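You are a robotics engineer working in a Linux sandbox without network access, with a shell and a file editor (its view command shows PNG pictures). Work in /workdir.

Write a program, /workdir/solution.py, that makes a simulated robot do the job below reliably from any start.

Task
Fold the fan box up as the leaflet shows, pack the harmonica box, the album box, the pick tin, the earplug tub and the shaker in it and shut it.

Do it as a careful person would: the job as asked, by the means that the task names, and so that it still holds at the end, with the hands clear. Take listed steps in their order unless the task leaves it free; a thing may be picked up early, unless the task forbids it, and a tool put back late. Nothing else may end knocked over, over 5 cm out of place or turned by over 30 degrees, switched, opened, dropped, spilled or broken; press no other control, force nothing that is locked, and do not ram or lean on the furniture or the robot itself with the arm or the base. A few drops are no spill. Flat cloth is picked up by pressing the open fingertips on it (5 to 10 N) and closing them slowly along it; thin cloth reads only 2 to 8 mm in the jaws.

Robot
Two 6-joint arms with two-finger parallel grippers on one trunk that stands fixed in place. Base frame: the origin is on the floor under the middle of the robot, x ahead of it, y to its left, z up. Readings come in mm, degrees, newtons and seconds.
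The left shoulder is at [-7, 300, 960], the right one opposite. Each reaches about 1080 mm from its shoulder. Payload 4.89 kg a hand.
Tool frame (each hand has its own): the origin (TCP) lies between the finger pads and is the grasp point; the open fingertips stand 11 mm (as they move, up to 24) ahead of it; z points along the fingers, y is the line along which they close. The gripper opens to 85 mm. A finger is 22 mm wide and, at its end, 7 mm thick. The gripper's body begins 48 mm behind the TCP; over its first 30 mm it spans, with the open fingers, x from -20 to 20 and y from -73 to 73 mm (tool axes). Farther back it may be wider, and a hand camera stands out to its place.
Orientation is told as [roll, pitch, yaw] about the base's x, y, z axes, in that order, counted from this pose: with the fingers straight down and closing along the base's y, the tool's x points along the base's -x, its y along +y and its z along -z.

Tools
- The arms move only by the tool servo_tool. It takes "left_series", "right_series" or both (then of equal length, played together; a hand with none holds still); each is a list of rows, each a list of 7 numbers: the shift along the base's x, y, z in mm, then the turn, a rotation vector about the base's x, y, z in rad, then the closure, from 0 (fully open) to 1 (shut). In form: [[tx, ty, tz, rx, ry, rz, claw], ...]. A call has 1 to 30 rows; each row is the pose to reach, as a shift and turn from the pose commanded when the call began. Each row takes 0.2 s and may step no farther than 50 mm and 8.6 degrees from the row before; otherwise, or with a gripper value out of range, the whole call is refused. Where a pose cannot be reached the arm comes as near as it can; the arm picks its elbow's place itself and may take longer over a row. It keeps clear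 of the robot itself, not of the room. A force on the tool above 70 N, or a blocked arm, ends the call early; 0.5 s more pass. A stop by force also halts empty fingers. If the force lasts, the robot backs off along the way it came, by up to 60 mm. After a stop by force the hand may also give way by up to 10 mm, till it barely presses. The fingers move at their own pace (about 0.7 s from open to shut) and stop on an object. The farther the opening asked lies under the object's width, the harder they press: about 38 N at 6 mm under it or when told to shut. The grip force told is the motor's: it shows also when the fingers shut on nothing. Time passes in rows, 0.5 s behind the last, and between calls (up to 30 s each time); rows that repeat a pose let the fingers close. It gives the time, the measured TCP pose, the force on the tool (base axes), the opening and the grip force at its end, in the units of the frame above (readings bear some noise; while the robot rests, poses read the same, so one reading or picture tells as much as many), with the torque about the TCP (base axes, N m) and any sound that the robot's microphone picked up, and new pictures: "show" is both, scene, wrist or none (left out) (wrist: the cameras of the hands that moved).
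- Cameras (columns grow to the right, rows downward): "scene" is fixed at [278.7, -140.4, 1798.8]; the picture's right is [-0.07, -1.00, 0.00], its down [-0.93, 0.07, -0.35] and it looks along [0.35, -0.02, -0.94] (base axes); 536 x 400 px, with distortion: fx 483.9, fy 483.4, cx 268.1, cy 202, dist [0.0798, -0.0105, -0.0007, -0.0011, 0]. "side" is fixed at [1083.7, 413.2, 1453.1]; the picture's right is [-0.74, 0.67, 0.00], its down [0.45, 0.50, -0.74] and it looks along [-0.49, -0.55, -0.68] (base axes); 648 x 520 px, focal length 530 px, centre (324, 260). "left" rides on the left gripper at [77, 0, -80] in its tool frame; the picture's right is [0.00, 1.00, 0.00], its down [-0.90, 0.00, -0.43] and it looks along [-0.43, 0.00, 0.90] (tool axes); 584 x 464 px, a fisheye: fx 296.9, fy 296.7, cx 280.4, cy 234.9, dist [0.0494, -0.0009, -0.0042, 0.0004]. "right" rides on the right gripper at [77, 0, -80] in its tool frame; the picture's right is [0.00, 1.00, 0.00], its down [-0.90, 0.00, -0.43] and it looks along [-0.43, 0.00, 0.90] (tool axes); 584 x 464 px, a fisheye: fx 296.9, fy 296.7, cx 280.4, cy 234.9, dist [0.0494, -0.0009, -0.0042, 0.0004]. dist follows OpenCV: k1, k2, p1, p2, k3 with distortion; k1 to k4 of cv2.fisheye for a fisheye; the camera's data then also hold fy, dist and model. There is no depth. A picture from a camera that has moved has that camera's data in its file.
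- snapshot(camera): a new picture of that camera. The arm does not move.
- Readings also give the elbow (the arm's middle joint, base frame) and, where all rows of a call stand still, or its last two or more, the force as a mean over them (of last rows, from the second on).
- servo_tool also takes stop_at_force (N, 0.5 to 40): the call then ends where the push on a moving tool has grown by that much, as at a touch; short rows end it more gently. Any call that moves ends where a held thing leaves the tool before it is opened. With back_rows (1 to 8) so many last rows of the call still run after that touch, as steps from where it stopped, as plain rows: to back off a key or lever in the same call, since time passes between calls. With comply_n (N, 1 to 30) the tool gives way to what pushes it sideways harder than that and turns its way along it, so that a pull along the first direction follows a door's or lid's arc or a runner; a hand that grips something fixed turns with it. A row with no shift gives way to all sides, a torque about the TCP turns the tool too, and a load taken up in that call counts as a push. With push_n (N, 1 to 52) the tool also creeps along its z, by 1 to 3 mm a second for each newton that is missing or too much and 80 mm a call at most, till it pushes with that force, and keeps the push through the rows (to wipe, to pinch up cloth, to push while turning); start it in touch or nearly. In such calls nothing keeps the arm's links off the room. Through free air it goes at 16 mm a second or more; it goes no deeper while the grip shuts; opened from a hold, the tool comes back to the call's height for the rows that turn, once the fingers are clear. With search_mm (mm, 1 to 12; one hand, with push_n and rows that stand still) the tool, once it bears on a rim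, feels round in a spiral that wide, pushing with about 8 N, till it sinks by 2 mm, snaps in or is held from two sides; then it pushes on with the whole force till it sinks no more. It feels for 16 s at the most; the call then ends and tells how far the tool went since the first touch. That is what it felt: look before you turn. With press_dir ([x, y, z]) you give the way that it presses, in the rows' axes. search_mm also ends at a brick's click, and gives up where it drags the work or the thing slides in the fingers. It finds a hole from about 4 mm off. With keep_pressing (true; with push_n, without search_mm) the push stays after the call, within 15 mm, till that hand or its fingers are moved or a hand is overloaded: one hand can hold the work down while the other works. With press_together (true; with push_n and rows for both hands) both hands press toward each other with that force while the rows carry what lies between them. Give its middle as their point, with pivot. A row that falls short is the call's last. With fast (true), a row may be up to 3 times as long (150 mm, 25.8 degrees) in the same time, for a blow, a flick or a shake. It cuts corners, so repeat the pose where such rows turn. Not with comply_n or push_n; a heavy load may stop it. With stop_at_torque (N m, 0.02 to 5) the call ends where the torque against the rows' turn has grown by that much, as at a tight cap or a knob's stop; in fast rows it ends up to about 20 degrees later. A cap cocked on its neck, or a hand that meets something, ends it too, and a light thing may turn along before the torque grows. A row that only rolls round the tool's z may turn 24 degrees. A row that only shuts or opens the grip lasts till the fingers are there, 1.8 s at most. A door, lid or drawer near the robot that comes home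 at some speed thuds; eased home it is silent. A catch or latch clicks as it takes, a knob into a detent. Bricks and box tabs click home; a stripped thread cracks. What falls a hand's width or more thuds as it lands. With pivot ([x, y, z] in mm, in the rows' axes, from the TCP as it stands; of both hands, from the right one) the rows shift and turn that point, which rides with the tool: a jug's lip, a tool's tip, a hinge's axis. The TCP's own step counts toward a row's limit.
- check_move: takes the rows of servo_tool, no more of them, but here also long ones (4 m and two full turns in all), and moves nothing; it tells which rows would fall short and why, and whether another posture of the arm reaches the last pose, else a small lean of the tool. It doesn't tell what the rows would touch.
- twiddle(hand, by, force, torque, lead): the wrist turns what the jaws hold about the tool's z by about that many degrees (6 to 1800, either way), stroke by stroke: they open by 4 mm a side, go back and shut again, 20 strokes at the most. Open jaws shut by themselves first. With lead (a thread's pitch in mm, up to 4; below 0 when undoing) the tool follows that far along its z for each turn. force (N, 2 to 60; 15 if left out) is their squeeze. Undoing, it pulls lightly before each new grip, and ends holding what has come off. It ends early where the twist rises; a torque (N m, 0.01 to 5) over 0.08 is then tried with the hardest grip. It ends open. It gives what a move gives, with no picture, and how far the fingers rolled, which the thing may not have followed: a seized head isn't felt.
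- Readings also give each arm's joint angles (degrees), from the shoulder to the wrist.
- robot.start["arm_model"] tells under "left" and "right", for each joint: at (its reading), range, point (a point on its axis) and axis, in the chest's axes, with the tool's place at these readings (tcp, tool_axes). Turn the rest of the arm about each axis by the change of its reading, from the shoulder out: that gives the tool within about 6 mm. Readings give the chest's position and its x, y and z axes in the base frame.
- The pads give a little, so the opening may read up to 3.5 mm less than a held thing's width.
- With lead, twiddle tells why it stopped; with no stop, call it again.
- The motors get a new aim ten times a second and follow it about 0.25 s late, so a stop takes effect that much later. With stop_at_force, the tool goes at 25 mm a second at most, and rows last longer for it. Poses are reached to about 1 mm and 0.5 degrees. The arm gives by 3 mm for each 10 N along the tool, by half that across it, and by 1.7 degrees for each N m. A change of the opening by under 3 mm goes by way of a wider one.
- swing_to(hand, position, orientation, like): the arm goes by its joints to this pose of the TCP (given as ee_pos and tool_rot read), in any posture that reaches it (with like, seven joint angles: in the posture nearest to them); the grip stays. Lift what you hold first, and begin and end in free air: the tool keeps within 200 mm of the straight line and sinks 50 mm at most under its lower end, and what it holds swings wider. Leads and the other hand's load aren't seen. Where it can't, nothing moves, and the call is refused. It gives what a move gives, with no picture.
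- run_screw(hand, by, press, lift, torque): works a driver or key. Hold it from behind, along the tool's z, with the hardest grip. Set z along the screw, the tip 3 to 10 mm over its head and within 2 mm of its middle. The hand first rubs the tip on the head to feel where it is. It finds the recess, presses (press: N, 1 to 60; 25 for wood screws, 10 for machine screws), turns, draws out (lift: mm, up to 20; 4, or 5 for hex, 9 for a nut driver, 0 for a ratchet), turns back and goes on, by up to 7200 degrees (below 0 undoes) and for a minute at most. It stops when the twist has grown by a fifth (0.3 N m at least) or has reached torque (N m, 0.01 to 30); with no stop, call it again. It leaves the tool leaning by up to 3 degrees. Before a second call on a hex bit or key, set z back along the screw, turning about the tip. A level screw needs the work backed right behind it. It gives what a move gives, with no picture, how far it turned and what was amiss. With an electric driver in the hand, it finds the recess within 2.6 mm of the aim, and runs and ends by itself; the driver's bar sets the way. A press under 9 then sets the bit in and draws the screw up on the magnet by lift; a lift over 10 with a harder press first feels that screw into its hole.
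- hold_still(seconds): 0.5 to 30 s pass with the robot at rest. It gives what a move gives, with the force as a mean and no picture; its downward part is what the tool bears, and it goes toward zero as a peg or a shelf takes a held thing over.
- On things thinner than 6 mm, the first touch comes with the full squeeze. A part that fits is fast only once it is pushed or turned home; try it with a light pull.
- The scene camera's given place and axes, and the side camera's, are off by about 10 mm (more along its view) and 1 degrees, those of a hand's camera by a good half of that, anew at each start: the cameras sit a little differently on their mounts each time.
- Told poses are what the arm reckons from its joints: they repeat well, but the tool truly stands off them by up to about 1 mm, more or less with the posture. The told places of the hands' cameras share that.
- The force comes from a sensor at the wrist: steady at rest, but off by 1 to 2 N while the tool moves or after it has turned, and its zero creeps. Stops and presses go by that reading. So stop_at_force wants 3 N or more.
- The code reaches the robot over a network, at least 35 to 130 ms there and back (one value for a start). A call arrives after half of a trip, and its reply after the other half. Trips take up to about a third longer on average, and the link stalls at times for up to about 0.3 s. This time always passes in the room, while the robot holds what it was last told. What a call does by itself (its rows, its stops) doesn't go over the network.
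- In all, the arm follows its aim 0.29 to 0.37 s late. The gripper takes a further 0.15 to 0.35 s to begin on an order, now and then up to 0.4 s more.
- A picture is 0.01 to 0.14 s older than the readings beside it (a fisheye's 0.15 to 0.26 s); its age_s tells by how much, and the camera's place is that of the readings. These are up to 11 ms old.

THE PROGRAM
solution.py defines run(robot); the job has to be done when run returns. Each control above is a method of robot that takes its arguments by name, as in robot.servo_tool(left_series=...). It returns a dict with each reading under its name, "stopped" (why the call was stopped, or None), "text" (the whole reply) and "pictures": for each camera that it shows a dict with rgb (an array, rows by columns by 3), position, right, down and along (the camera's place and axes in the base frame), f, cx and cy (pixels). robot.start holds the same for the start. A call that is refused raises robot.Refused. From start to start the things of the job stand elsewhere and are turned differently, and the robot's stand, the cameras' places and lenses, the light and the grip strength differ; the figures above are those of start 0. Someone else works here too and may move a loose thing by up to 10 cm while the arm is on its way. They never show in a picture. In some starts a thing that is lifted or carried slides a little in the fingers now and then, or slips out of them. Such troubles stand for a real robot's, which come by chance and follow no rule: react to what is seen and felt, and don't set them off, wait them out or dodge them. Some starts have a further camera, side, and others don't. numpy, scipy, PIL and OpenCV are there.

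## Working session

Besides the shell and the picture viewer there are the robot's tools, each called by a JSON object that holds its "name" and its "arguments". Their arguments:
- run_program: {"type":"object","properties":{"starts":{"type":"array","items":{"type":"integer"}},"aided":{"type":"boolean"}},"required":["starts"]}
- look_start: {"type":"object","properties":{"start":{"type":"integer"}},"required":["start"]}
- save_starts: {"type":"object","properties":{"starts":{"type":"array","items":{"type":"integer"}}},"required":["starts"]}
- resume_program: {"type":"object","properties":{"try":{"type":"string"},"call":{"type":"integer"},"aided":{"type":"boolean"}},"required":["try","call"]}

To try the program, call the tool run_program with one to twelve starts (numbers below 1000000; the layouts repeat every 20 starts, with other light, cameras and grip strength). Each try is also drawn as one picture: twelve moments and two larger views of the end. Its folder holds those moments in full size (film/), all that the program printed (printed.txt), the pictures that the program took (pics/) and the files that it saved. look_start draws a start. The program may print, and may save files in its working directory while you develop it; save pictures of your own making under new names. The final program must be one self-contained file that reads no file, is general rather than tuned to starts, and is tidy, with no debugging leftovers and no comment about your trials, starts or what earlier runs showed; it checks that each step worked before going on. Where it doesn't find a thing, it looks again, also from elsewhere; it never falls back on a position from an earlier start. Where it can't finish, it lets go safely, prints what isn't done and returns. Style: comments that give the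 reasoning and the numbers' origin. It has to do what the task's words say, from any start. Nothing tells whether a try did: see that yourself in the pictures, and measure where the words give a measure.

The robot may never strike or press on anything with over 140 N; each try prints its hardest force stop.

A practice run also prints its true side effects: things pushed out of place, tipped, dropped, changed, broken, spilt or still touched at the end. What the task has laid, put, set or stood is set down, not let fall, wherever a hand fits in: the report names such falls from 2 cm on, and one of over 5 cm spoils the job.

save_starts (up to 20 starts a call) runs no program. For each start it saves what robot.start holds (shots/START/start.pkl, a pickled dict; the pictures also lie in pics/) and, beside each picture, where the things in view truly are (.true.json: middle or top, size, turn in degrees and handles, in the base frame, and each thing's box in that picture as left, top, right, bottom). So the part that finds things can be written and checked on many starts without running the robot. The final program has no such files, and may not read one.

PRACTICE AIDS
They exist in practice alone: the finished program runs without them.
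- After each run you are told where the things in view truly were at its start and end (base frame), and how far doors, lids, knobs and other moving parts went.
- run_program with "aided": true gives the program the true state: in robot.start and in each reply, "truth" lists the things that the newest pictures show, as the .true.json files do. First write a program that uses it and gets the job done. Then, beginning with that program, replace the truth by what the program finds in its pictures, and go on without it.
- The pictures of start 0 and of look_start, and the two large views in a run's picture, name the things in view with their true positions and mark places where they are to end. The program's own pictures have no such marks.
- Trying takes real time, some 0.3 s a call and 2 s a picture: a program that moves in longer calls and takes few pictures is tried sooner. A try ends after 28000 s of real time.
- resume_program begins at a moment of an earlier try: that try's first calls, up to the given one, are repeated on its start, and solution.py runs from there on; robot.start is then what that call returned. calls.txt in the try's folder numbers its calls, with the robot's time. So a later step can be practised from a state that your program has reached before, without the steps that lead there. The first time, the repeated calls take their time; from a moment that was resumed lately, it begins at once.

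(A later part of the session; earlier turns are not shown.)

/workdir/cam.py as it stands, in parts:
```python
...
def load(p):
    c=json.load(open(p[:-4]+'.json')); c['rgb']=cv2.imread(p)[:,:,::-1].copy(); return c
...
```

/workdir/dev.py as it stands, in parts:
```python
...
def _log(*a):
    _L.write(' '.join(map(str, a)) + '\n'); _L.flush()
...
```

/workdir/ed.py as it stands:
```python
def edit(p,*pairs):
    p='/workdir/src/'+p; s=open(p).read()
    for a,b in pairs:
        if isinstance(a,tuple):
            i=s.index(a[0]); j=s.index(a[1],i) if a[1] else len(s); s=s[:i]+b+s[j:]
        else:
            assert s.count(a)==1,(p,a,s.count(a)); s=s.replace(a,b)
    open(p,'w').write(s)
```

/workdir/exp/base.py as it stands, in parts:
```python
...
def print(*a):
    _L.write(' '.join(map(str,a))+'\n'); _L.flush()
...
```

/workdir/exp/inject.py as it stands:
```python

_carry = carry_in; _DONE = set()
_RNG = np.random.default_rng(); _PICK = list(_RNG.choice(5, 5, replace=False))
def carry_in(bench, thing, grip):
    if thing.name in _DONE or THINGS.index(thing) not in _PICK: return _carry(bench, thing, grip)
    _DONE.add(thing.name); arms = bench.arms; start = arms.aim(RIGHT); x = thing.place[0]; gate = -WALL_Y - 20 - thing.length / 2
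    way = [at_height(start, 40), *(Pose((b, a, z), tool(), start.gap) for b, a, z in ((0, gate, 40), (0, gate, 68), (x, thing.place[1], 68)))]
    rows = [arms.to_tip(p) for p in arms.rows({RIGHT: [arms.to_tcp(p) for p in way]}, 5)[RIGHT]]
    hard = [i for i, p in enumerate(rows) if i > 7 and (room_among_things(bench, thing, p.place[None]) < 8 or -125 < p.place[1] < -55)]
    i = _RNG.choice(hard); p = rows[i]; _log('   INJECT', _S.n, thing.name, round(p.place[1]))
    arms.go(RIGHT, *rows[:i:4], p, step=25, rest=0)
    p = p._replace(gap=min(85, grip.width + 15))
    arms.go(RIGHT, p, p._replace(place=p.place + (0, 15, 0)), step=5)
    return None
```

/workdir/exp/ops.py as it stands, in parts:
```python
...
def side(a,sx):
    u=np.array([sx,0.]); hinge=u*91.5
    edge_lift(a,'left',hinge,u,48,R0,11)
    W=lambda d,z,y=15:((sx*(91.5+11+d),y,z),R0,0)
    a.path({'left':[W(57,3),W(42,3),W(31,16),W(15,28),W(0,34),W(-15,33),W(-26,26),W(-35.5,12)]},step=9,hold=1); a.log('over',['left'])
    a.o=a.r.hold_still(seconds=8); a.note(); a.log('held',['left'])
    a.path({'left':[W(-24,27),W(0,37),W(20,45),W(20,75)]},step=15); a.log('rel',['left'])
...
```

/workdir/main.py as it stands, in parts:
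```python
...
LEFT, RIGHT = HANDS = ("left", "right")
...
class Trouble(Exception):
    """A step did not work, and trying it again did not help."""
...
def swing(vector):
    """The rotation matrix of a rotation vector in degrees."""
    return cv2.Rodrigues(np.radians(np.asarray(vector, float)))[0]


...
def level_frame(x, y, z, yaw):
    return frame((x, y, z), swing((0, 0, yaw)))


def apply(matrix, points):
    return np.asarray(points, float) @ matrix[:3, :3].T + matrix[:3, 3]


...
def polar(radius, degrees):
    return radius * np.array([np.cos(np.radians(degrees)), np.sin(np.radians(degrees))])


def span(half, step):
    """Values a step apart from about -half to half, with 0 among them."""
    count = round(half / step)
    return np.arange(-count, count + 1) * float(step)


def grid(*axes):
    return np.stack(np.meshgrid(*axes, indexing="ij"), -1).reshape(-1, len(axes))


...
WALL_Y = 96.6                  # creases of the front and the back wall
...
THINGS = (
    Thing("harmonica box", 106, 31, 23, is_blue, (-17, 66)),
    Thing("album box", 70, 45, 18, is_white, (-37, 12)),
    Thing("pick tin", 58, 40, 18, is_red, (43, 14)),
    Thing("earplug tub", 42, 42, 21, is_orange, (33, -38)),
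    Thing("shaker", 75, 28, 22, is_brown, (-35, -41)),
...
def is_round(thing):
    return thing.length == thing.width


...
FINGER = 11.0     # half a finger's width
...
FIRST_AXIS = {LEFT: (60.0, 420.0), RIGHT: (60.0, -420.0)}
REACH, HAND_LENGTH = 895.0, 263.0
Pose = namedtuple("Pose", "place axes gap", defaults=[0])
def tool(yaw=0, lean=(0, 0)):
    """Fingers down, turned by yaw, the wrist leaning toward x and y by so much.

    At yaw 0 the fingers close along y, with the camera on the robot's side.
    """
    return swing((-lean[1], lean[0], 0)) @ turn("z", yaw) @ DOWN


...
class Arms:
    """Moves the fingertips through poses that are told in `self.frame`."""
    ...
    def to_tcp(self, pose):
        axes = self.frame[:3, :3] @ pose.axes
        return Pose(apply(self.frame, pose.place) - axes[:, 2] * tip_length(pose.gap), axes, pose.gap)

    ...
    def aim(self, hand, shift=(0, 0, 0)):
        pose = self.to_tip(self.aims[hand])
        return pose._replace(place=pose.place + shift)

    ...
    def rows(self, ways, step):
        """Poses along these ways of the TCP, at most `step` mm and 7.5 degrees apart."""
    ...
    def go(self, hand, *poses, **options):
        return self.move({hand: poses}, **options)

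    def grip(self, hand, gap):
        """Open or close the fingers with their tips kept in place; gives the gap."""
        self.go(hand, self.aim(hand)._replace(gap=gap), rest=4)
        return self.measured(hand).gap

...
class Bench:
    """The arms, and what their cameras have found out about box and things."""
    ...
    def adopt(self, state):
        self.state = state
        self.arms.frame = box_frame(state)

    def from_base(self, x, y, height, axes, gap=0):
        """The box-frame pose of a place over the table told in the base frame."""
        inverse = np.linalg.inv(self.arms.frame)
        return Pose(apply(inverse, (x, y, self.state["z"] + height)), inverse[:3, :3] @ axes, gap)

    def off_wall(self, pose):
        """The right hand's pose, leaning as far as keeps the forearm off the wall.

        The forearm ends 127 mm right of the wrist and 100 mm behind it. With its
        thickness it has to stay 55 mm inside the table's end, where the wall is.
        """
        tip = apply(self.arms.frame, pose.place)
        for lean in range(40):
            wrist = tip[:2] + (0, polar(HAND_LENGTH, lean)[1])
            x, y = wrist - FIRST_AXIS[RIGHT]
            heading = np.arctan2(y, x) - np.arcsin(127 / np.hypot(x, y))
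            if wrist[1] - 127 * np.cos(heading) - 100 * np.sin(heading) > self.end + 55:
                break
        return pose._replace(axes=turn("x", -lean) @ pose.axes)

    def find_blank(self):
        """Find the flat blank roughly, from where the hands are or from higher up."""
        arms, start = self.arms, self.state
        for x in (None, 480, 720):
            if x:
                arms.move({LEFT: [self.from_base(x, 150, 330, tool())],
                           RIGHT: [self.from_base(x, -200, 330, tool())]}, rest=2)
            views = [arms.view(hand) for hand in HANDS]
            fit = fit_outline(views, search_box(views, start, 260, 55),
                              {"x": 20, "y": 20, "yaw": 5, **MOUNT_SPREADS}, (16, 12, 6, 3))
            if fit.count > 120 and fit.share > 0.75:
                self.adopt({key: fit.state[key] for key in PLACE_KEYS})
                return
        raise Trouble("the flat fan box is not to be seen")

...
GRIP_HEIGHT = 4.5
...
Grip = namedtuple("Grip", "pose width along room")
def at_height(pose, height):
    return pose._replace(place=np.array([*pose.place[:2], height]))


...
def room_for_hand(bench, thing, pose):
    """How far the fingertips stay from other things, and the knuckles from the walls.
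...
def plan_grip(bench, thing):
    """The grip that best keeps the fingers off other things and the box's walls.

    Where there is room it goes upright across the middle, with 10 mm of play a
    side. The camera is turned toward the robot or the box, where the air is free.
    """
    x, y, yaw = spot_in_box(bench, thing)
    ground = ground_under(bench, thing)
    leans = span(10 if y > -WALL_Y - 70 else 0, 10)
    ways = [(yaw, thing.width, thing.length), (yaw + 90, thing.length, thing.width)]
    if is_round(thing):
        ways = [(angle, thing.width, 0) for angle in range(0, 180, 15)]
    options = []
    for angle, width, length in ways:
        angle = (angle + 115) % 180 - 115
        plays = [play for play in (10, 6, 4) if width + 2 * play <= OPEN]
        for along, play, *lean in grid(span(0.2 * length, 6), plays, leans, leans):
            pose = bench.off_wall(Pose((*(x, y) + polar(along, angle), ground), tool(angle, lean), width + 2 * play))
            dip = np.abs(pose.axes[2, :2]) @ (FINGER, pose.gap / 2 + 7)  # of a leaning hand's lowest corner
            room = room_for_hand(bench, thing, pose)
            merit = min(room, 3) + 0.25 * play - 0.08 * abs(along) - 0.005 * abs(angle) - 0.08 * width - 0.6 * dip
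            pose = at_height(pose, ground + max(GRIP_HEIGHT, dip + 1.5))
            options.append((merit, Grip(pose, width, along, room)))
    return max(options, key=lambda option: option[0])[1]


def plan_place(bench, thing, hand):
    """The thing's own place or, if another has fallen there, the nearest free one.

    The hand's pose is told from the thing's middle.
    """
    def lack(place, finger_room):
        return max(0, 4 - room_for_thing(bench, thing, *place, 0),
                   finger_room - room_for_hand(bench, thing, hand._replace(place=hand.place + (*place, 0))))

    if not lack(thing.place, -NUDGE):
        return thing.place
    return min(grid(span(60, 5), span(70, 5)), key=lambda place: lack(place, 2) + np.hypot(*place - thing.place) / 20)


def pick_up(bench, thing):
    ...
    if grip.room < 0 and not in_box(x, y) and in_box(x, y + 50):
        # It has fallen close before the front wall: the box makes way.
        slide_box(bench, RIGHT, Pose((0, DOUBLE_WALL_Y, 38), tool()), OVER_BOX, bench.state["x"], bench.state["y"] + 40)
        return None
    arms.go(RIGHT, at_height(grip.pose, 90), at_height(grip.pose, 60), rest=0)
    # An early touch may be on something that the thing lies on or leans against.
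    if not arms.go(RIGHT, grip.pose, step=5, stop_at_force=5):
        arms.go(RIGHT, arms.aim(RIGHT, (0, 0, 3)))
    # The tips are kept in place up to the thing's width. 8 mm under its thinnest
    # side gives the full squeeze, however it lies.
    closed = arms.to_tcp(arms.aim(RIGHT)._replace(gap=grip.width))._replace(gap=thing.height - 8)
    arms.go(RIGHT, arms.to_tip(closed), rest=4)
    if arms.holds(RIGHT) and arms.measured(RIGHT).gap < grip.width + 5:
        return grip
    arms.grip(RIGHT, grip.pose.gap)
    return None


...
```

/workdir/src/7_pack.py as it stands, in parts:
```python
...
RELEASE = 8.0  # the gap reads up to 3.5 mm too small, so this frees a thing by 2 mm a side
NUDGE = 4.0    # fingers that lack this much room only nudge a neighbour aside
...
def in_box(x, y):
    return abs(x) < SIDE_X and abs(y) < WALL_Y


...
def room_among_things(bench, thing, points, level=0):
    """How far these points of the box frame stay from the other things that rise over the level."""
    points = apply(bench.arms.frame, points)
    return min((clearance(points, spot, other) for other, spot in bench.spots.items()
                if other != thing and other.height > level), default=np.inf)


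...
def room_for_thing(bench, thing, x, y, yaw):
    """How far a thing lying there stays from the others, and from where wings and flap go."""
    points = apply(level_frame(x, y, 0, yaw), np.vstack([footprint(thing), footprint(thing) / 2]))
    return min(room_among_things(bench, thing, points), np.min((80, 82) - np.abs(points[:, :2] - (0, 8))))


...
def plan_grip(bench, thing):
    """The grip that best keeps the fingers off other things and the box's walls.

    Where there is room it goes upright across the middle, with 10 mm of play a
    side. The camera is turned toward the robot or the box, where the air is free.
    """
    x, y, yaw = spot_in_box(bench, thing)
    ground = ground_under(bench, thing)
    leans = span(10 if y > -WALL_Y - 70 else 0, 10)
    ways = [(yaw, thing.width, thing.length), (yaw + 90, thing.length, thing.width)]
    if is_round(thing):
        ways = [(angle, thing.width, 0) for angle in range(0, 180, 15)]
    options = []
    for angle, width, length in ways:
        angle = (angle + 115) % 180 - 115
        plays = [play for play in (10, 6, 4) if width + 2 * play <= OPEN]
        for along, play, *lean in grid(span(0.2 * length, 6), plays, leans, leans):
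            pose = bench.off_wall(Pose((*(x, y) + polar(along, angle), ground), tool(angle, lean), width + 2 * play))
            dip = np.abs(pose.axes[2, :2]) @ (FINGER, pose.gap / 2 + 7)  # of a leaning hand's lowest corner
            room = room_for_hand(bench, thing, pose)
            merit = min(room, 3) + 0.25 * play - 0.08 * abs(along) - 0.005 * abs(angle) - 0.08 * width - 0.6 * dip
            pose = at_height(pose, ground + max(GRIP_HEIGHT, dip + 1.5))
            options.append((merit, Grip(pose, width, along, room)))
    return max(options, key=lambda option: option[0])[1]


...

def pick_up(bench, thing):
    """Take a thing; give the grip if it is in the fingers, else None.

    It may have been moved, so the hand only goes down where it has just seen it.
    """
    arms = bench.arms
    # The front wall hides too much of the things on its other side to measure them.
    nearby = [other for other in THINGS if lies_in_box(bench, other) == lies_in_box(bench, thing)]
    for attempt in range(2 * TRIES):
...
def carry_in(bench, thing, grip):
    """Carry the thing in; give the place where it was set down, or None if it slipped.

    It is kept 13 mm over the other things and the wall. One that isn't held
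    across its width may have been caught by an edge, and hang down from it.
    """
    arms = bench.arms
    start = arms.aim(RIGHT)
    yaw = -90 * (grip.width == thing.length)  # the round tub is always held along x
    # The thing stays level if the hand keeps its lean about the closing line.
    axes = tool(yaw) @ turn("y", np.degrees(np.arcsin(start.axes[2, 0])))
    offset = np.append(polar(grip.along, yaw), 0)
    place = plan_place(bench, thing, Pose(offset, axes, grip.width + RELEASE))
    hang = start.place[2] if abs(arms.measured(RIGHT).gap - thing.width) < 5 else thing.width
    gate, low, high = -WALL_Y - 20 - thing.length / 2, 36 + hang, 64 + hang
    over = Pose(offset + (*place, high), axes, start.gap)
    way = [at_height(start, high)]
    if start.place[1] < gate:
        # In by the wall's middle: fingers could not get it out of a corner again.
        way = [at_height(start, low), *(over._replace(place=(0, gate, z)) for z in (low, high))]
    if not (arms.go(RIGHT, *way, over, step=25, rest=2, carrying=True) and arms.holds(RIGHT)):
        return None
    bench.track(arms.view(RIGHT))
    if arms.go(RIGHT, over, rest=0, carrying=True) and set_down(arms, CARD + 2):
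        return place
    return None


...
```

View /workdir/view/a.png

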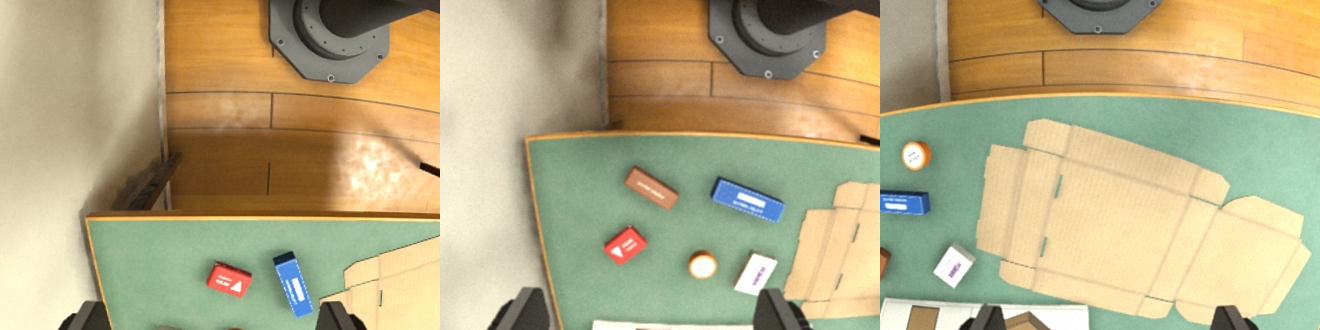

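```bash
cd /workdir && cat > /tmp/e.py <<'E'
from ed import edit
edit('5_bench.py',
(('    def off_wall(self, pose):','    def find_blank'),'''    def clears_wall(self, pose):
        """Tell if the forearm stays off the room's wall with the right hand at this pose.

        The forearm ends 127 mm right of the wrist and 100 mm behind it. With its
        thickness it has to stay 55 mm inside the table's end, where the wall is.
        """
        wrist = apply(self.arms.frame, pose.place - HAND_LENGTH * pose.axes[:, 2])
        x, y = wrist[:2] - FIRST_AXIS[RIGHT]
        heading = np.arctan2(y, x) - np.arcsin(127 / np.hypot(x, y))
        return wrist[1] - 127 * np.cos(heading) - 100 * np.sin(heading) > self.end + 55

    def off_wall(self, pose, axis=(1, 0, 0)):
        """The right hand's pose, leaning about the axis till it clears the wall, by 39 at most."""
        for lean in range(40):
            leaning = pose._replace(axes=swing(np.multiply(axis, -lean * np.sign(axis[0]))) @ pose.axes)
            if self.clears_wall(leaning):
                break
        return leaning

'''))
edit('7_pack.py',
('''    side. The camera is turned toward the robot or the box, where the air is free.
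    """''','''    side. The camera is turned toward the robot or the box, where the air is free.
    Near the room's wall it rather leans about the closing line: with one finger
    lower than the other, the upper one would miss so flat a thing.
    """'''),
(('''        for along, play, *lean in grid(''','''def plan_place'''),'''        for along, play, *lean in grid(span(0.2 * length, 6), plays, leans, leans):
            wish = Pose((*(x, y) + polar(along, angle), ground), tool(angle, lean), width + 2 * play)
            poses = [wish] if bench.clears_wall(wish) else [bench.off_wall(wish), bench.off_wall(wish, wish.axes[:, 1])]
            for pose in filter(bench.clears_wall, poses):
                dip = np.abs(pose.axes[2, :2]) @ (FINGER, pose.gap / 2 + 7)  # of a leaning hand's lowest corner
                room = room_for_hand(bench, thing, pose)
                # All is weighed against a millimetre of room.
                merit = min(room, 3) + 0.25 * play - 0.08 * abs(along) - 0.005 * abs(angle) - 0.08 * width - 0.8 * dip
                pose = at_height(pose, ground + max(GRIP_HEIGHT, dip + 1.5))
                options.append((merit, Grip(pose, width, along, room)))
    if not options:
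        raise Trouble(f"the {thing.name} lies too near the wall")
    return max(options, key=lambda option: option[0])[1]


'''),
('''    # The tips are kept in place up to the thing's width. 8 mm under its thinnest
    # side gives the full squeeze, however it lies.
    closed = arms.to_tcp(arms.aim(RIGHT)._replace(gap=grip.width))._replace(gap=thing.height - 8)
''','''    # The lower tip is kept at its height up to the thing's width. 8 mm under its
    # thinnest side gives the full squeeze, however it lies.
    sink = abs(grip.pose.axes[2, 1]) * (grip.pose.gap - grip.width) / 2
    closed = arms.to_tcp(arms.aim(RIGHT, (0, 0, -sink))._replace(gap=grip.width))._replace(gap=thing.height - 8)
'''))
E
PYTHONPATH=. python3 /tmp/e.py; ./build; cat > /tmp/t.py <<'E'
import pickle,numpy as np,time
from main import *
V,M=pickle.load(open('runs/048_start57/views.pkl','rb'))
edge,end,st,sp,aims,cl=pickle.loads(M['pack'][1])
b=Bench.__new__(Bench); b.arms=Arms.__new__(Arms); b.edge,b.end=edge,end; b.adopt(st)
for th in THINGS:
  for d in (55,80,120):
    out=[];t=time.time()
    for yaw in ([0] if is_round(th) else (0,20,40,60,90,120,140,160)):
        b.spots={th:level_frame(edge+200,end+d,740,yaw)}
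        g=plan_grip(b,th); A=g.pose.axes
        w=apply(b.arms.frame,g.pose.place-263*A[:,2])
        out.append(f"{yaw}:{'L' if g.width>th.width else 'w'}{np.degrees(np.arcsin(A[2,0])):.0f},{np.degrees(np.arcsin(A[2,1])):.0f} r{np.hypot(*w[:2]-FIRST_AXIS[RIGHT]):.0f}")
    print(th.name[:3],d,' '.join(out),f'{(time.time()-t)/len(out):.2f}s')
E
PYTHONPATH=. python3 /tmp/t.py
```

```text
Traceback (most recent call last):
  File "/tmp/t.py", line 2, in <module>
    from main import *
  File "/workdir/main.py", line 11, in <module>
    import cv2
ModuleNotFoundError: No module named 'cv2'
```

```bash
cd /workdir && python3 - < /tmp/t.py
```

```text
har 55 0:w0,-24 r755 20:w8,-22 r755 40:w38,-0 r888 60:w29,-0 r818 90:w-24,-0 r755 120:w-28,-0 r693 140:w-37,-0 r634 160:w-8,-23 r755 0.06s
har 80 0:w0,-19 r755 20:w6,-18 r755 40:w31,0 r858 60:w22,-0 r804 90:w-19,-0 r755 120:w-21,-0 r708 140:w-28,0 r660 160:w-6,-18 r755 0.06s
har 120 0:w0,-10 r755 20:w31,-0 r882 40:w15,-0 r807 60:w11,-0 r780 90:w-10,0 r755 120:w-11,-0 r730 140:w-14,0 r706 160:w-25,-0 r650 0.04s
alb 55 0:L-24,-0 r755 20:L-26,0 r715 40:w38,-0 r888 60:w29,-0 r818 90:w-24,-0 r755 120:w-28,-0 r693 140:w-37,-0 r634 160:L-26,0 r794 0.05s
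alb 80 0:L-19,-0 r755 20:L-20,0 r724 40:w31,0 r858 60:w22,-0 r804 90:w-19,-0 r755 120:w-21,-0 r708 140:w-28,0 r660 160:L-20,-0 r785 0.05s
alb 120 0:L-10,0 r755 20:w31,-0 r882 40:w15,-0 r807 60:w11,-0 r780 90:w-10,0 r755 120:w-11,-0 r730 140:w-14,0 r706 160:w-25,-0 r650 0.04s
pic 55 0:L-24,-0 r755 20:L-26,0 r715 40:L-31,-0 r668 60:w29,-0 r818 90:w-24,-0 r755 120:w-28,-0 r693 140:w-37,-0 r634 160:L-26,0 r794 0.04s
pic 80 0:L-19,-0 r755 20:L-20,0 r724 40:w31,0 r858 60:w22,-0 r804 90:w-19,-0 r755 120:w-21,-0 r708 140:w-28,0 r660 160:L-20,-0 r785 0.04s
pic 120 0:L-10,0 r755 20:L-10,0 r739 40:w15,-0 r807 60:w11,-0 r780 90:w-10,0 r755 120:w-11,-0 r730 140:w-14,0 r706 160:L-10,-0 r770 0.04s
ear 55 0:w-24,0 r755 0.08s
ear 80 0:w-19,0 r733 0.08s
ear 120 0:w-10,0 r743 0.07s
sha 55 0:L-24,-0 r755 20:L-26,0 r715 40:w38,-0 r888 60:w29,-0 r818 90:w-24,-0 r755 120:w-28,-0 r693 140:w-37,-0 r634 160:L-26,0 r794 0.05s
sha 80 0:w0,-19 r755 20:L-20,0 r724 40:w31,0 r858 60:w22,-0 r804 90:w-19,-0 r755 120:w-21,-0 r708 140:w-28,0 r660 160:w-6,-18 r755 0.03s
sha 120 0:w0,-10 r755 20:w31,-0 r882 40:w15,-0 r807 60:w11,-0 r780 90:w-10,0 r755 120:w-11,-0 r730 140:w-14,0 r706 160:w-25,-0 r650 0.02s
```

```bash
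cd /workdir && cat > /tmp/e.py <<'E'
from ed import edit
edit('7_pack.py',
('''                # All is weighed against a millimetre of room.
                merit = min(room, 3) + 0.25 * play - 0.08 * abs(along) - 0.005 * abs(angle) - 0.08 * width - 0.8 * dip
''','''                # All is weighed against a millimetre of room. A wrist that leans
                # far along x costs reach and nears the leaflet.
                merit = (min(room, 3) + 0.25 * play - 0.08 * abs(along) - 0.08 * width
                         - 0.005 * abs(angle) - 0.7 * dip - 20 * pose.axes[0, 2] ** 2)
'''))
E
PYTHONPATH=. python3 /tmp/e.py; ./build; python3 - < /tmp/t.py | sed -E 's/ r[0-7][0-9]+//g'
cat > exp/wall.py <<'E'

# first lay each thing near the room's wall
_carry = carry_in; _DONE = set(); _RNG = np.random.default_rng()
def carry_in(bench, thing, grip):
    if thing.name in _DONE: return _carry(bench, thing, grip)
    _DONE.add(thing.name); arms = bench.arms; start = arms.aim(RIGHT)
    for _ in range(200):
        x, d, yaw = _RNG.uniform(70, 250), _RNG.uniform(60, 105), _RNG.uniform(-50, 60)
        p = bench.off_wall(bench.from_base(bench.edge + x, bench.end + d, 22, tool(yaw), start.gap))
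        if room_among_things(bench, thing, p.place[None]) > 55: break
    _log('   INJECT', _S.n, thing.name, f'{x:.0f},{d:.0f},{yaw:.0f}')
    arms.go(RIGHT, at_height(start, 70), at_height(p, 70), at_height(p, 40), step=25, carrying=True)
    arms.go(RIGHT, at_height(p, 12), step=5, stop_at_force=5, carrying=True)
    arms.grip(RIGHT, min(85, grip.width + 20))
    bench.spots[thing] = level_frame(bench.edge + x, bench.end + d, bench.state['z'], yaw)
    return None
STEPS = STEPS[:-1]
E
./mkres 048_start57 pack exp/wall.py
```

```text
har 55 0:w0,-24 20:w8,-22 40:w15,-18 60:w29,-0 r818 90:w-24,-0 120:w-28,-0 140:w-37,-0 160:w-8,-23 0.05s
har 80 0:w0,-19 20:w6,-18 40:w29,0 r857 60:w22,-0 r804 90:w-19,-0 120:w-21,-0 140:w-26,-0 160:w-6,-18 0.06s
har 120 0:w0,-10 20:w3,-9 40:w15,-0 r807 60:w11,-0 90:w-10,0 120:w-11,-0 140:w-14,0 160:w-3,-9 0.04s
alb 55 0:L-24,-0 20:L-26,0 40:L-31,-0 60:w29,-0 r818 90:w-24,-0 120:w-28,-0 140:w-37,-0 160:L-26,0 0.05s
alb 80 0:L-19,-0 20:L-20,0 40:w29,0 r857 60:w22,-0 r804 90:w-19,-0 120:w-21,-0 140:w-26,-0 160:L-20,-0 0.04s
alb 120 0:L-10,0 20:L-10,0 40:w15,-0 r807 60:w11,-0 90:w-10,0 120:w-11,-0 140:w-14,0 160:L-10,-0 0.03s
pic 55 0:L-24,-0 20:L-26,0 40:L-31,-0 60:w29,-0 r818 90:w-24,-0 120:w-28,-0 140:L33,0 r847 160:L-26,0 0.05s
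pic 80 0:L-19,-0 20:L-20,0 40:L-24,-0 60:w22,-0 r804 90:w-19,-0 120:w-21,-0 140:w-26,-0 160:L-20,-0 0.05s
pic 120 0:L-10,0 20:L-10,0 40:w15,-0 r807 60:w11,-0 90:w-10,0 120:w-11,-0 140:w-14,0 160:L-10,-0 0.03s
ear 55 0:w-24,0 0.06s
ear 80 0:w-19,0 0.06s
ear 120 0:w-10,0 0.04s
sha 55 0:w0,-24 20:w8,-22 40:w15,-18 60:w29,-0 r818 90:w-24,-0 120:w-28,-0 140:w-15,-18 160:w-8,-23 0.03s
sha 80 0:w0,-19 20:w6,-18 40:w29,0 r857 60:w22,-0 r804 90:w-19,-0 120:w-21,-0 140:w-26,-0 160:w-6,-18 0.03s
sha 120 0:w0,-10 20:w3,-9 40:w15,-0 r807 60:w11,-0 90:w-10,0 120:w-11,-0 140:w-14,0 160:w-3,-9 0.02s
step starts at call 208
```

{"name": "resume_program", "arguments": {"try": "048_start57", "call": 208, "aided": true}}

```text
start 57: the program ran to its end; ended at 753 s after 136 calls; force stops 0; side effects: none; picture: runs/049_start57/film.png
truly, at the start (base frame, mm): fan box middle [800.0, 46.0, 741.0], turned -29.0 degrees; harmonica box middle [707.0, -243.0, 751.0], turned -154.0 degrees; fan box inside top [801.0, 48.0, 743.0], turned -29.0 degrees; album box middle [820.0, -428.0, 749.0], turned 155.0 degrees; pick tin middle [725.0, -435.0, 749.0], turned 15.0 degrees; earplug tub middle [868.0, -197.0, 750.0], turned -21.0 degrees; shaker middle [759.0, -341.0, 751.0], turned -179.0 degrees; fan box left front ear middle [640.0, -5.0, 741.0], turned to -0.0 degrees (shut 90.0, open 0.0); fan box left side middle [699.0, 103.0, 741.0], turned to 0.0 degrees (shut 90.0, open 0.0); fan box front wall middle [741.0, -59.0, 741.0], turned to -0.0 degrees (shut 90.0, open 0.0); fan box wall top middle [728.0, -83.0, 741.0], turned to -0.0 degrees (shut 90.0, open 0.0); fan box inner wall middle [715.0, -107.0, 741.0], turned to 0.0 degrees (shut 90.0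, open 0.0); fan box left back ear middle [758.0, 208.0, 741.0], turned to 0.0 degrees (shut 90.0, open 0.0)
truly, at the end (base frame, mm): fan box middle [719.0, -15.0, 741.0], turned 0.0 degrees; harmonica box middle [728.0, 56.0, 754.0], turned 177.0 degrees; fan box inside top [719.0, -13.0, 743.0], turned 0.0 degrees; album box middle [680.0, 0.0, 752.0], turned 179.0 degrees; pick tin middle [744.0, -51.0, 752.0], turned -2.0 degrees; earplug tub middle [754.0, -6.0, 753.0], turned -18.0 degrees; shaker middle [694.0, -85.0, 763.0], turned 180.0 degrees; fan box wall top middle [718.0, -108.0, 790.0], turned to 86.3 degrees (shut 90.0, open 0.0); fan box right side middle [811.0, -15.0, 766.0], turned to 89.0 degrees (shut 90.0, open 0.0); fan box inner wall middle [718.0, -104.0, 766.0], turned to 92.8 degrees (shut 90.0, open 0.0); fan box front wall middle [718.0, -111.0, 766.0], turned to 89.4 degrees (shut 90.0, open 0.0); fan box right front ear middle [781.0, -108.0, 766.0], turned to 89.6 degrees (shut 90.0, open 0.0); fan box right back ear middle [784.0, 78.0, 766.0], turned to 91.4 degrees (shut 90.0, open 0.0); fan box left side middle [627.0, -14.0, 766.0], turned to 89.2 degrees (shut 90.0, open 0.0); fan box left front ear middle [656.0, -108.0, 766.0], turned to 89.6 degrees (shut 90.0, open 0.0); fan box lid flap middle [720.0, 273.0, 892.0], turned to 52.5 degrees (shut 90.0, open 0.0)
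truly, parts that move: fan box left front ear turns from 90 (shut) to 0 (open) degrees: -0 at the start, -70.8 to 163.3 on the way, 89.6 at the end; fan box left side turns from 90 (shut) to 0 (open) degrees: 0 at the start, 0 to 158.4 on the way, 89.2 at the end; fan box front wall turns from 90 (shut) to 0 (open) degrees: -0 at the start, -0.1 to 90.7 on the way, 89.4 at the end; fan box wall top turns from 90 (shut) to 0 (open) degrees: -0 at the start, -0 to 90.1 on the way, 86.3 at the end; fan box inner wall turns from 90 (shut) to 0 (open) degrees: 0 at the start, 0 to 124.2 on the way, 92.8 at the end; fan box left back ear turns from 90 (shut) to 0 (open) degrees: 0 at the start, -70.7 to 162.7 on the way, 91.6 at the end; fan box back wall turns from 90 (shut) to 0 (open) degrees: -0 at the start, -0.2 to 89.4 on the way, 36.1 at the end; fan box lid turns from 90 (shut) to 0 (open) degrees: 0 at the start, -2.2 to 1.5 on the way, -1.8 at the end
The fan box is folded, packed and shut.
```

```bash
cd /workdir && python3 pk.py 049
```

```text
== runs/049_start57

2 alb-pic-sha- p-11,-230,5g52 p4g31 INJECT har178,76,-49 c75,-502,41g31 T c20g31 c20g51
12 HAR[77,-503,10,133] har-alb-pic-sha- A:har- T p71,-496,19g51 p22g51 p21g15 p21g51
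21 HAR[11,-508,10,133] har-alb-pic-sha- A:har- p5,-502,6g51 p6g31 T s-1,65,9g31 s8g39
36 HAR[10,67,13,180] alb-pic-sha- p102,-413,4g66 p4g44 INJECT alb227,88,52 c124,-489,43g44 T c16g44 c14g65
46 ALB[125,-488,8,-128] alb-pic-sha- A:alb- p6g65 p5g44 T s-36,12,8g44 s6g52
59 ALB[-35,15,11,180] pic-sha- p9,-421,4g61 p5g40 INJECT pic216,98,24 c114,-478,42g40 c14g40 c12g60
69 PIC[113,-479,8,24] pic-sha- A:pic- p4g78 p4g58 s25,-34,10g58 s5g66
82 PIC[25,-37,11,-1] sha- p150,-182,5g62 p4g41 INJECT ear128,71,3 c24,-506,42g41 c14g41 c12g62
92 EAR[24,-504,9,-18] ear-sha- A:ear- p5g62 p5g41 T s35,11,8g41 s6g50
105 EAR[35,9,12,-18] sha- p40,-326,5g48 p4g28 INJECT sha86,97,-16 c-17,-481,40g28 c13g28 c12g48
115 SHA[-17,-480,10,163] sha- A:sha- p9g48 p8g30 SLIP
123 SHA[2,-136,10,180]  p1,-132,5g83 p5g75 T s-25,-65,24g75 s18g85
136 SHA[-25,-70,22,180] 
```

```bash
cd /workdir && cat > /tmp/e.py <<'E'
from ed import edit
edit('7_pack.py',
('''    return min(room_among_things(bench, thing, points), np.min((80, 82) - np.abs(points[:, :2] - (0, 8))))
''','''    walls = np.min((80, 82) - np.abs(points[:, :2] - (0, 8))) if in_box(x, y) else np.inf
    return min(walls, room_among_things(bench, thing, points))
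'''),
(('def plan_place','def pick_up'),'''def plan_places(bench, thing, hand):
    """Where a thing is to end, and where this hand, told from its middle, sets it down.

    It ends at its own place or, if another has fallen there, at the nearest free
    one. A hand that leans or holds it lengthwise may have no room there; it sets
    the thing down, in the box or before it, where it can take it the usual way.
    """
    usual = Pose(np.zeros(3), tool(-90 * is_round(thing)), thing.width + RELEASE)

    def lack(place, poses, finger_room=-NUDGE):
        rooms = [room_for_hand(bench, thing, pose._replace(place=pose.place + (*place, 0))) for pose in poses]
        return max(0, 4 - room_for_thing(bench, thing, *place, 0), finger_room - min(rooms))

    def nearest(wish, poses, places):
        return min(places, key=lambda place: np.hypot(*place - wish) + 40 * lack(place, poses, 2) ** 2)

    inside = grid(span(60, 5), span(70, 5))
    goal = nearest(thing.place, [usual], inside) if lack(thing.place, [usual]) else thing.place
    if lack(goal, [hand]) < lack(goal, [usual]) + 1:
        return goal, goal
    return goal, nearest(goal, [usual, hand], np.vstack([inside, inside + (40, -230)]))


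'''),
('''    """Carry the thing in; give the place where it was set down, or None if it slipped.
''','''    """Carry the thing in; give the place where it is to end, or None if it slipped.
'''),
('''    place = plan_place(bench, thing, Pose''','''    goal, place = plan_places(bench, thing, Pose'''),
('''        return place
    return None''','''        bench.spots[thing] = arms.frame @ level_frame(*place, 0, 0)
        return goal
    return None'''))
E
python3 - < /tmp/e.py; sed -i 's/^STEPS = STEPS\[:-1\]//' exp/wall.py; ./mkres 048_start57 pack exp/wall.py
```

```text
step starts at call 208
```

{"name": "resume_program", "arguments": {"try": "048_start57", "call": 208, "aided": true}}

```text
start 57: the program ran to its end; ended at 883 s after 189 calls; force stops 0; side effects: none; picture: runs/050_start57/film.png
truly, at the start (base frame, mm): fan box middle [800.0, 46.0, 741.0], turned -29.0 degrees; harmonica box middle [707.0, -243.0, 751.0], turned -154.0 degrees; fan box inside top [801.0, 48.0, 743.0], turned -29.0 degrees; album box middle [820.0, -428.0, 749.0], turned 155.0 degrees; pick tin middle [725.0, -435.0, 749.0], turned 15.0 degrees; earplug tub middle [868.0, -197.0, 750.0], turned -21.0 degrees; shaker middle [759.0, -341.0, 751.0], turned -179.0 degrees; fan box left front ear middle [640.0, -5.0, 741.0], turned to -0.0 degrees (shut 90.0, open 0.0); fan box left side middle [699.0, 103.0, 741.0], turned to 0.0 degrees (shut 90.0, open 0.0); fan box front wall middle [741.0, -59.0, 741.0], turned to -0.0 degrees (shut 90.0, open 0.0); fan box wall top middle [728.0, -83.0, 741.0], turned to -0.0 degrees (shut 90.0, open 0.0); fan box inner wall middle [715.0, -107.0, 741.0], turned to 0.0 degrees (shut 90.0, open 0.0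); fan box left back ear middle [758.0, 208.0, 741.0], turned to 0.0 degrees (shut 90.0, open 0.0)
truly, at the end (base frame, mm): fan box middle [718.0, -16.0, 741.0], turned 0.0 degrees; harmonica box middle [702.0, 56.0, 754.0], turned -178.0 degrees; fan box inside top [718.0, -15.0, 743.0], turned 0.0 degrees; album box middle [678.0, -4.0, 752.0], turned 179.0 degrees; pick tin middle [743.0, -52.0, 752.0], turned 0.0 degrees; shaker middle [675.0, -55.0, 763.0], turned -178.0 degrees; fan box wall top middle [717.0, -110.0, 790.0], turned to 83.6 degrees (shut 90.0, open 0.0); fan box front wall middle [717.0, -113.0, 766.0], turned to 89.4 degrees (shut 90.0, open 0.0); fan box inner wall middle [717.0, -106.0, 767.0], turned to 95.5 degrees (shut 90.0, open 0.0); fan box lid flap middle [717.0, -102.0, 765.0], turned to 86.9 degrees (shut 90.0, open 0.0); fan box lid middle [718.0, -10.0, 787.0], turned to 93.1 degrees (shut 90.0, open 0.0); fan box left back ear middle [653.0, 77.0, 766.0], turned to 89.5 degrees (shut 90.0, open 0.0); fan box back wall middle [718.0, 81.0, 766.0], turned to 88.6 degrees (shut 90.0, open 0.0); fan box right lid wing middle [804.0, -14.0, 768.0], turned to 91.2 degrees (shut 90.0, open 0.0); fan box left lid wing middle [631.0, -12.0, 768.0], turned to 93.0 degrees (shut 90.0, open 0.0); fan box right side middle [809.0, -17.0, 766.0], turned to 89.4 degrees (shut 90.0, open 0.0)
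truly, parts that move: fan box left front ear turns from 90 (shut) to 0 (open) degrees: -0 at the start, -0 to 89.6 on the way, 89.6 at the end; fan box left side turns from 90 (shut) to 0 (open) degrees: 0 at the start, 0 to 89.2 on the way, 89.1 at the end; fan box front wall turns from 90 (shut) to 0 (open) degrees: -0 at the start, -0 to 89.5 on the way, 89.4 at the end; fan box wall top turns from 90 (shut) to 0 (open) degrees: -0 at the start, -0 to 86.4 on the way, 83.6 at the end; fan box inner wall turns from 90 (shut) to 0 (open) degrees: 0 at the start, 0 to 95.5 on the way, 95.5 at the end; fan box left back ear turns from 90 (shut) to 0 (open) degrees: 0 at the start, 0 to 91.6 on the way, 89.5 at the end; fan box right side turns from 90 (shut) to 0 (open) degrees: 89.1 at the start, 89.1 to 89.4 on the way, 89.4 at the end; fan box right back ear turns from 90 (shut) to 0 (open) degrees: 91.5 at the start, 89.2 to 91.5 on the way, 89.5 at the end
The fan box is folded, packed and shut.
```

```bash
cd /workdir && python3 pk.py 050; ./mkres 048_start57 pack exp/inject.py
```

```text
== runs/050_start57

2 alb-pic-sha- p-12,-230,5g52 p5g31 INJECT har119,71,-21 c15,-506,41g31 T c15g31 c15g51
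12 HAR[17,-507,10,160] har-alb-pic-sha- A:har- T p14g52 p17g52 p19g16 p14g51
21 HAR[-49,-514,10,158] har-alb-pic-sha- A:har- p-50,-514,14g52 p11g34 T s-17,66,18g34 s17g42
36 HAR[-15,71,13,-178] alb-pic-sha- p101,-414,4g66 p4g44 INJECT alb229,82,-5 c126,-495,42g44 c14g44 c12g65
46 ALB[127,-495,8,173] alb-pic-sha- A:alb- p5g83 p4g69 s-20,13,11g69 s5g77
59 ALB[-20,10,11,180] pic-sha- p8g65 p7g44 s-37,12,7g44 s5g52
72 ALB[-38,13,11,180] pic-sha- p8,-420,4g60 p4g40 INJECT pic141,89,-12 c39,-488,42g40 c14g40 c12g60
82 PIC[40,-486,8,-13] pic-sha- A:pic- p41,-484,5g78 p4g58 s24,-34,9g58 s5g66
95 PIC[26,-37,11,-1] sha- p7g70 p7g58 s10g58 s5g66
108 sha- p7g70 p7g58 s10g58 s4g66
121 sha- p150,-182,4g62 p5g41 INJECT ear140,75,-41 c37,-502,42g41 c14g41 c11g62
131 EAR[40,-502,9,-60] ear-sha- A:ear- p40,-502,5g62 p5g41 s35,11,8g41 s6g50
144 EAR[35,10,12,-60] sha- p43,-326,4g48 p4g28 INJECT sha195,69,-11 c92,-508,41g28 T c22g28 c22g48
154 SHA[90,-516,10,166] sha- A:sha- p88,-514,12g36 p12g31 T s-46,-39,26g28 s26g36
167 SHA[-39,-39,22,-180] 
step starts at call 208
```

{"name": "resume_program", "arguments": {"try": "048_start57", "call": 208, "aided": true}}

```text
start 57: the program ran to its end; ended at 845 s after 178 calls; force stops 0; side effects: fan harmonica was dropped, not set down; harmonica box was let fall 6 cm into its place; picture: runs/051_start57/film.png
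truly, at the start (base frame, mm): fan box middle [800.0, 46.0, 741.0], turned -29.0 degrees; harmonica box middle [707.0, -243.0, 751.0], turned -154.0 degrees; fan box inside top [801.0, 48.0, 743.0], turned -29.0 degrees; album box middle [820.0, -428.0, 749.0], turned 155.0 degrees; pick tin middle [725.0, -435.0, 749.0], turned 15.0 degrees; earplug tub middle [868.0, -197.0, 750.0], turned -21.0 degrees; shaker middle [759.0, -341.0, 751.0], turned -179.0 degrees; fan box left front ear middle [640.0, -5.0, 741.0], turned to -0.0 degrees (shut 90.0, open 0.0); fan box left side middle [699.0, 103.0, 741.0], turned to 0.0 degrees (shut 90.0, open 0.0); fan box front wall middle [741.0, -59.0, 741.0], turned to -0.0 degrees (shut 90.0, open 0.0); fan box wall top middle [728.0, -83.0, 741.0], turned to -0.0 degrees (shut 90.0, open 0.0); fan box inner wall middle [715.0, -107.0, 741.0], turned to 0.0 degrees (shut 90.0, open 0.0); fan box left back ear middle [758.0, 208.0, 741.0], turned to 0.0 degrees (shut 90.0, open 0.0)
truly, at the end (base frame, mm): fan box middle [718.0, -16.0, 741.0], turned 0.0 degrees; harmonica box middle [713.0, -76.0, 758.0], turned 179.0 degrees; fan box inside top [718.0, -14.0, 743.0], turned 0.0 degrees; album box middle [679.0, -2.0, 752.0], turned 180.0 degrees; pick tin middle [762.0, 0.0, 752.0], turned -1.0 degrees; shaker middle [704.0, 53.0, 754.0], turned 180.0 degrees; fan box wall top middle [718.0, -110.0, 790.0], turned to 84.0 degrees (shut 90.0, open 0.0); fan box front wall middle [718.0, -113.0, 766.0], turned to 89.4 degrees (shut 90.0, open 0.0); fan box inner wall middle [718.0, -106.0, 767.0], turned to 95.1 degrees (shut 90.0, open 0.0); fan box lid flap middle [718.0, -102.0, 765.0], turned to 86.6 degrees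 (shut 90.0, open 0.0); fan box lid middle [718.0, -10.0, 787.0], turned to 93.3 degrees (shut 90.0, open 0.0); fan box left back ear middle [654.0, 78.0, 766.0], turned to 89.5 degrees (shut 90.0, open 0.0); fan box back wall middle [719.0, 81.0, 766.0], turned to 88.4 degrees (shut 90.0, open 0.0); fan box right lid wing middle [805.0, -13.0, 768.0], turned to 91.1 degrees (shut 90.0, open 0.0); fan box left lid wing middle [632.0, -12.0, 768.0], turned to 92.9 degrees (shut 90.0, open 0.0); fan box right side middle [810.0, -17.0, 766.0], turned to 89.4 degrees (shut 90.0, open 0.0)
truly, parts that move: fan box left front ear turns from 90 (shut) to 0 (open) degrees: -0 at the start, -0 to 89.6 on the way, 89.6 at the end; fan box left side turns from 90 (shut) to 0 (open) degrees: 0 at the start, 0 to 89.2 on the way, 89.1 at the end; fan box front wall turns from 90 (shut) to 0 (open) degrees: -0 at the start, -0 to 89.5 on the way, 89.4 at the end; fan box wall top turns from 90 (shut) to 0 (open) degrees: -0 at the start, -0 to 86.5 on the way, 84 at the end; fan box inner wall turns from 90 (shut) to 0 (open) degrees: 0 at the start, 0 to 95.1 on the way, 95.1 at the end; fan box left back ear turns from 90 (shut) to 0 (open) degrees: 0 at the start, 0 to 91.6 on the way, 89.5 at the end; fan box right side turns from 90 (shut) to 0 (open) degrees: 89.1 at the start, 89.1 to 89.4 on the way, 89.4 at the end; fan box right back ear turns from 90 (shut) to 0 (open) degrees: 91.5 at the start, 89.2 to 91.5 on the way, 89.6 at the end
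The fan box is folded, packed and shut.
```

```bash
cd /workdir && python3 pk.py 051
```

```text
== runs/051_start57

2 alb-pic-sha- p-12,-230,4g52 p4g31 INJECT har-76
11 HAR[-6,-65,17,178] alb-pic-sha- T p102,-413,17g65 p20g65 p17g10 p17g65
20 ALB[106,-480,8,159] alb-pic-sha- A:alb- p107,-479,4g80 p4g69 INJECT alb-348 c65,-347,47g69 c65,-333,40g85
31 ALB[74,-364,8,-178] alb-pic-sha- A:alb- s p73,-363,4g82 p4g69 s-20,10,12g69 s5g77
48 ALB[-19,9,11,-180] pic-sha- p-17,10,8g65 p7g44 s-37,12,7g44 s5g52
61 ALB[-39,14,11,180] pic-sha- p8,-421,4g60 p5g40 INJECT pic-99
70 PIC[12,-137,8,-2] sha- p12,-134,4g78 p5g58 s15,65,10g58 s5g66
83 PIC[16,62,11,0] sha- p15,62,8g60 p7g40 SLIP s43,14,46g10 s46g18
96 PIC[44,15,11,0] sha- p7g60 p7g40 s7g40 s5g48
109 sha- p151,-182,4g62 p5g41 INJECT ear-47
118 EAR[25,-15,24,20] ear[5.2 2.5]sha- T p24,-13,19g50 p22g50 p22g44 T s35,-30,22g44 s20g52
132 EAR[42,-34,12,-103] sha- p41,-327,4g48 p4g28 INJECT sha-65
141 SHA[-25,-64,44,-179] har-sha[ 3.7 -9.2] A:har- s p-22,-63,32g84 p33g75 s-15,70,14g75 s4g83
156 SHA[-15,68,13,180] 
```

```bash
cd /workdir && cat > /tmp/e.py <<'E'
from ed import edit
edit('7_pack.py',
('''    def nearest(wish, poses, places):
        return min(places, key=lambda place: np.hypot(*place - wish) + 40 * lack(place, poses, 2) ** 2)
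''','''    def nearest(wish, places, *needs):
        """A millimetre of lacking room weighs as much as 40 of distance, two as 160."""
        return min(places, key=lambda place: np.hypot(*place - wish) + 40 * lack(place, *needs) ** 2)
'''),
('nearest(thing.place, [usual], inside)','nearest(thing.place, inside, [usual], 2)'),
('nearest(goal, [usual, hand], np.vstack([inside, inside + (40, -230)]))','nearest(goal, np.vstack([inside, inside + (40, -230)]), [usual, hand], 9)'),
('''    leans = span(10 if y > -WALL_Y - 70 else 0, 10)
''','''    leans = (span(10, 10), span(24, 8)) if y > -WALL_Y - 70 else ([0], [0])  # to get by the box's walls
'''),
('plays, leans, leans)','plays, *leans)'))
E
python3 - < /tmp/e.py; python3 - <<'E'
s=open('exp/inject.py').read().replace("    i = _RNG.choice(hard)","    if thing.name[:3] in ('har', 'sha'): hard = [i for i in hard if -90 < rows[i].place[1] < -74]\n    i = _RNG.choice(hard)")
open('exp/inject2.py','w').write(s)
E
./mkres 048_start57 pack exp/inject2.py
```

```text
step starts at call 208
```

{"name": "resume_program", "arguments": {"try": "048_start57", "call": 208, "aided": true}}

```text
start 57: the program ran to its end; ended at 898 s after 213 calls; force stops 0; side effects: fan harmonica was dropped, not set down; fan shaker was dropped, not set down; harmonica box was let fall 6 cm into its place; shaker was let fall 6 cm into its place; picture: runs/052_start57/film.png
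truly, at the start (base frame, mm): fan box middle [800.0, 46.0, 741.0], turned -29.0 degrees; harmonica box middle [707.0, -243.0, 751.0], turned -154.0 degrees; fan box inside top [801.0, 48.0, 743.0], turned -29.0 degrees; album box middle [820.0, -428.0, 749.0], turned 155.0 degrees; pick tin middle [725.0, -435.0, 749.0], turned 15.0 degrees; earplug tub middle [868.0, -197.0, 750.0], turned -21.0 degrees; shaker middle [759.0, -341.0, 751.0], turned -179.0 degrees; fan box left front ear middle [640.0, -5.0, 741.0], turned to -0.0 degrees (shut 90.0, open 0.0); fan box left side middle [699.0, 103.0, 741.0], turned to 0.0 degrees (shut 90.0, open 0.0); fan box front wall middle [741.0, -59.0, 741.0], turned to -0.0 degrees (shut 90.0, open 0.0); fan box wall top middle [728.0, -83.0, 741.0], turned to -0.0 degrees (shut 90.0, open 0.0); fan box inner wall middle [715.0, -107.0, 741.0], turned to 0.0 degrees (shut 90.0, open 0.0); fan box left back ear middle [758.0, 208.0, 741.0], turned to 0.0 degrees (shut 90.0, open 0.0)
truly, at the end (base frame, mm): fan box middle [717.0, 23.0, 741.0], turned 0.0 degrees; harmonica box middle [714.0, -37.0, 758.0], turned 179.0 degrees; fan box inside top [717.0, 25.0, 743.0], turned 0.0 degrees; album box middle [668.0, 36.0, 752.0], turned -180.0 degrees; pick tin middle [726.0, 82.0, 763.0], turned 0.0 degrees; shaker middle [693.0, -7.0, 754.0], turned 174.0 degrees; fan box wall top middle [717.0, -70.0, 790.0], turned to 82.3 degrees (shut 90.0, open 0.0); fan box front wall middle [717.0, -73.0, 766.0], turned to 89.5 degrees (shut 90.0, open 0.0); fan box inner wall middle [717.0, -66.0, 767.0], turned to 96.8 degrees (shut 90.0, open 0.0); fan box lid flap middle [717.0, -62.0, 765.0], turned to 86.9 degrees (shut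 90.0, open 0.0); fan box lid middle [717.0, 30.0, 787.0], turned to 93.0 degrees (shut 90.0, open 0.0); fan box left back ear middle [652.0, 117.0, 766.0], turned to 89.5 degrees (shut 90.0, open 0.0); fan box back wall middle [717.0, 121.0, 766.0], turned to 88.6 degrees (shut 90.0, open 0.0); fan box left lid wing middle [631.0, 27.0, 768.0], turned to 92.8 degrees (shut 90.0, open 0.0); fan box left side middle [625.0, 23.0, 766.0], turned to 89.4 degrees (shut 90.0, open 0.0); fan box right lid wing middle [803.0, 27.0, 768.0], turned to 91.1 degrees (shut 90.0, open 0.0)
truly, parts that move: fan box left front ear turns from 90 (shut) to 0 (open) degrees: -0 at the start, -0 to 89.6 on the way, 89.6 at the end; fan box left side turns from 90 (shut) to 0 (open) degrees: 0 at the start, 0 to 89.4 on the way, 89.4 at the end; fan box front wall turns from 90 (shut) to 0 (open) degrees: -0 at the start, -0 to 89.7 on the way, 89.5 at the end; fan box wall top turns from 90 (shut) to 0 (open) degrees: -0 at the start, -0 to 86.4 on the way, 82.3 at the end; fan box inner wall turns from 90 (shut) to 0 (open) degrees: 0 at the start, 0 to 96.8 on the way, 96.8 at the end; fan box left back ear turns from 90 (shut) to 0 (open) degrees: 0 at the start, 0 to 91.6 on the way, 89.5 at the end; fan box right side turns from 90 (shut) to 0 (open) degrees: 89.1 at the start, 89.1 to 89.1 on the way, 89.1 at the end; fan box right back ear turns from 90 (shut) to 0 (open) degrees: 91.5 at the start, 89.2 to 91.5 on the way, 89.7 at the end
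The fan box is folded, packed and shut.
```

```bash
cd /workdir && python3 pk.py 052
```

```text
== runs/052_start57

2 alb-pic-sha- p-11,-229,4g52 p4g31 INJECT har-81
11 HAR[-6,-67,17,-177] alb-pic-sha- T p-1,-67,32g39 p35g39 p32g15 p32g39
20 alb-pic-sha- T p40g39 p44g39 p41g15 p41g39
33 alb-pic-sha- T p40g39 p44g39 p41g15 p41g39
42 alb-pic-sha- p101,-409,5g66 p4g44 INJECT alb-336 c72,-336,42g44 c72,-321,40g60
51 ALB[74,-336,30,162] alb-pic-sha- A:alb[ 16.2 -28.9] p84,-339,4g65 p5g44 s-37,12,7g44 s4g52
66 ALB[-48,12,11,-180] pic-sha- T p6,-418,11g60 p14g60 p12g10 p12g60
75 PIC[-41,-373,8,21] pic-sha- A:pic- p-43,-372,4g60 p4g40 INJECT pic-113
86 PIC[-2,-110,19,3] pic-sha- A:pic- T p-7,-120,45g66 p47g66 p43g9 p43g66
97 ALB[-48,13,11,179] PIC[-12,-109,19,0] pic-sha- A:pic- s s s s s s-1,-93,39g40 s39g10 s39g10 s39g10 s38g40
123 ALB[-48,13,11,-180] PIC[-12,-147,19,-1] EAR[152,-223,9,-21] SHA[43,-367,10,-179] pic[ 3.2 -6.8]sha- p-13,-146,5g79 p4g58 s10,60,9g58 s4g66
136 PIC[10,58,22,0] pic-sha- A:pic[5.2 5. ] p150,-223,4g62 p4g41 INJECT ear-62
145 EAR[26,-61,43,-22] pic-ear[17.2 -6.1]sha- A:pic[5.2 4.9] s T p35,-60,54g50 p54g13
156 pic-ear[17.2 -6.4]sha- A:pic[5.2 4.6] s T p54g54 p54g54
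167 EAR[17,-62,43,-21] har-pic-ear[15.7 -5.9]sha- A:har[ 1.2 -2.9]pic[5.7 4.6] s p25,-59,33g62 p33g41 s35,-30,6g41 s5g49
182 EAR[35,-33,12,-22] pic-sha- A:pic[6.2 4.9] p41,-367,5g48 p4g28 INJECT sha-83
191 SHA[-23,-31,13,174] pic- A:pic[5.7 4.6]
```

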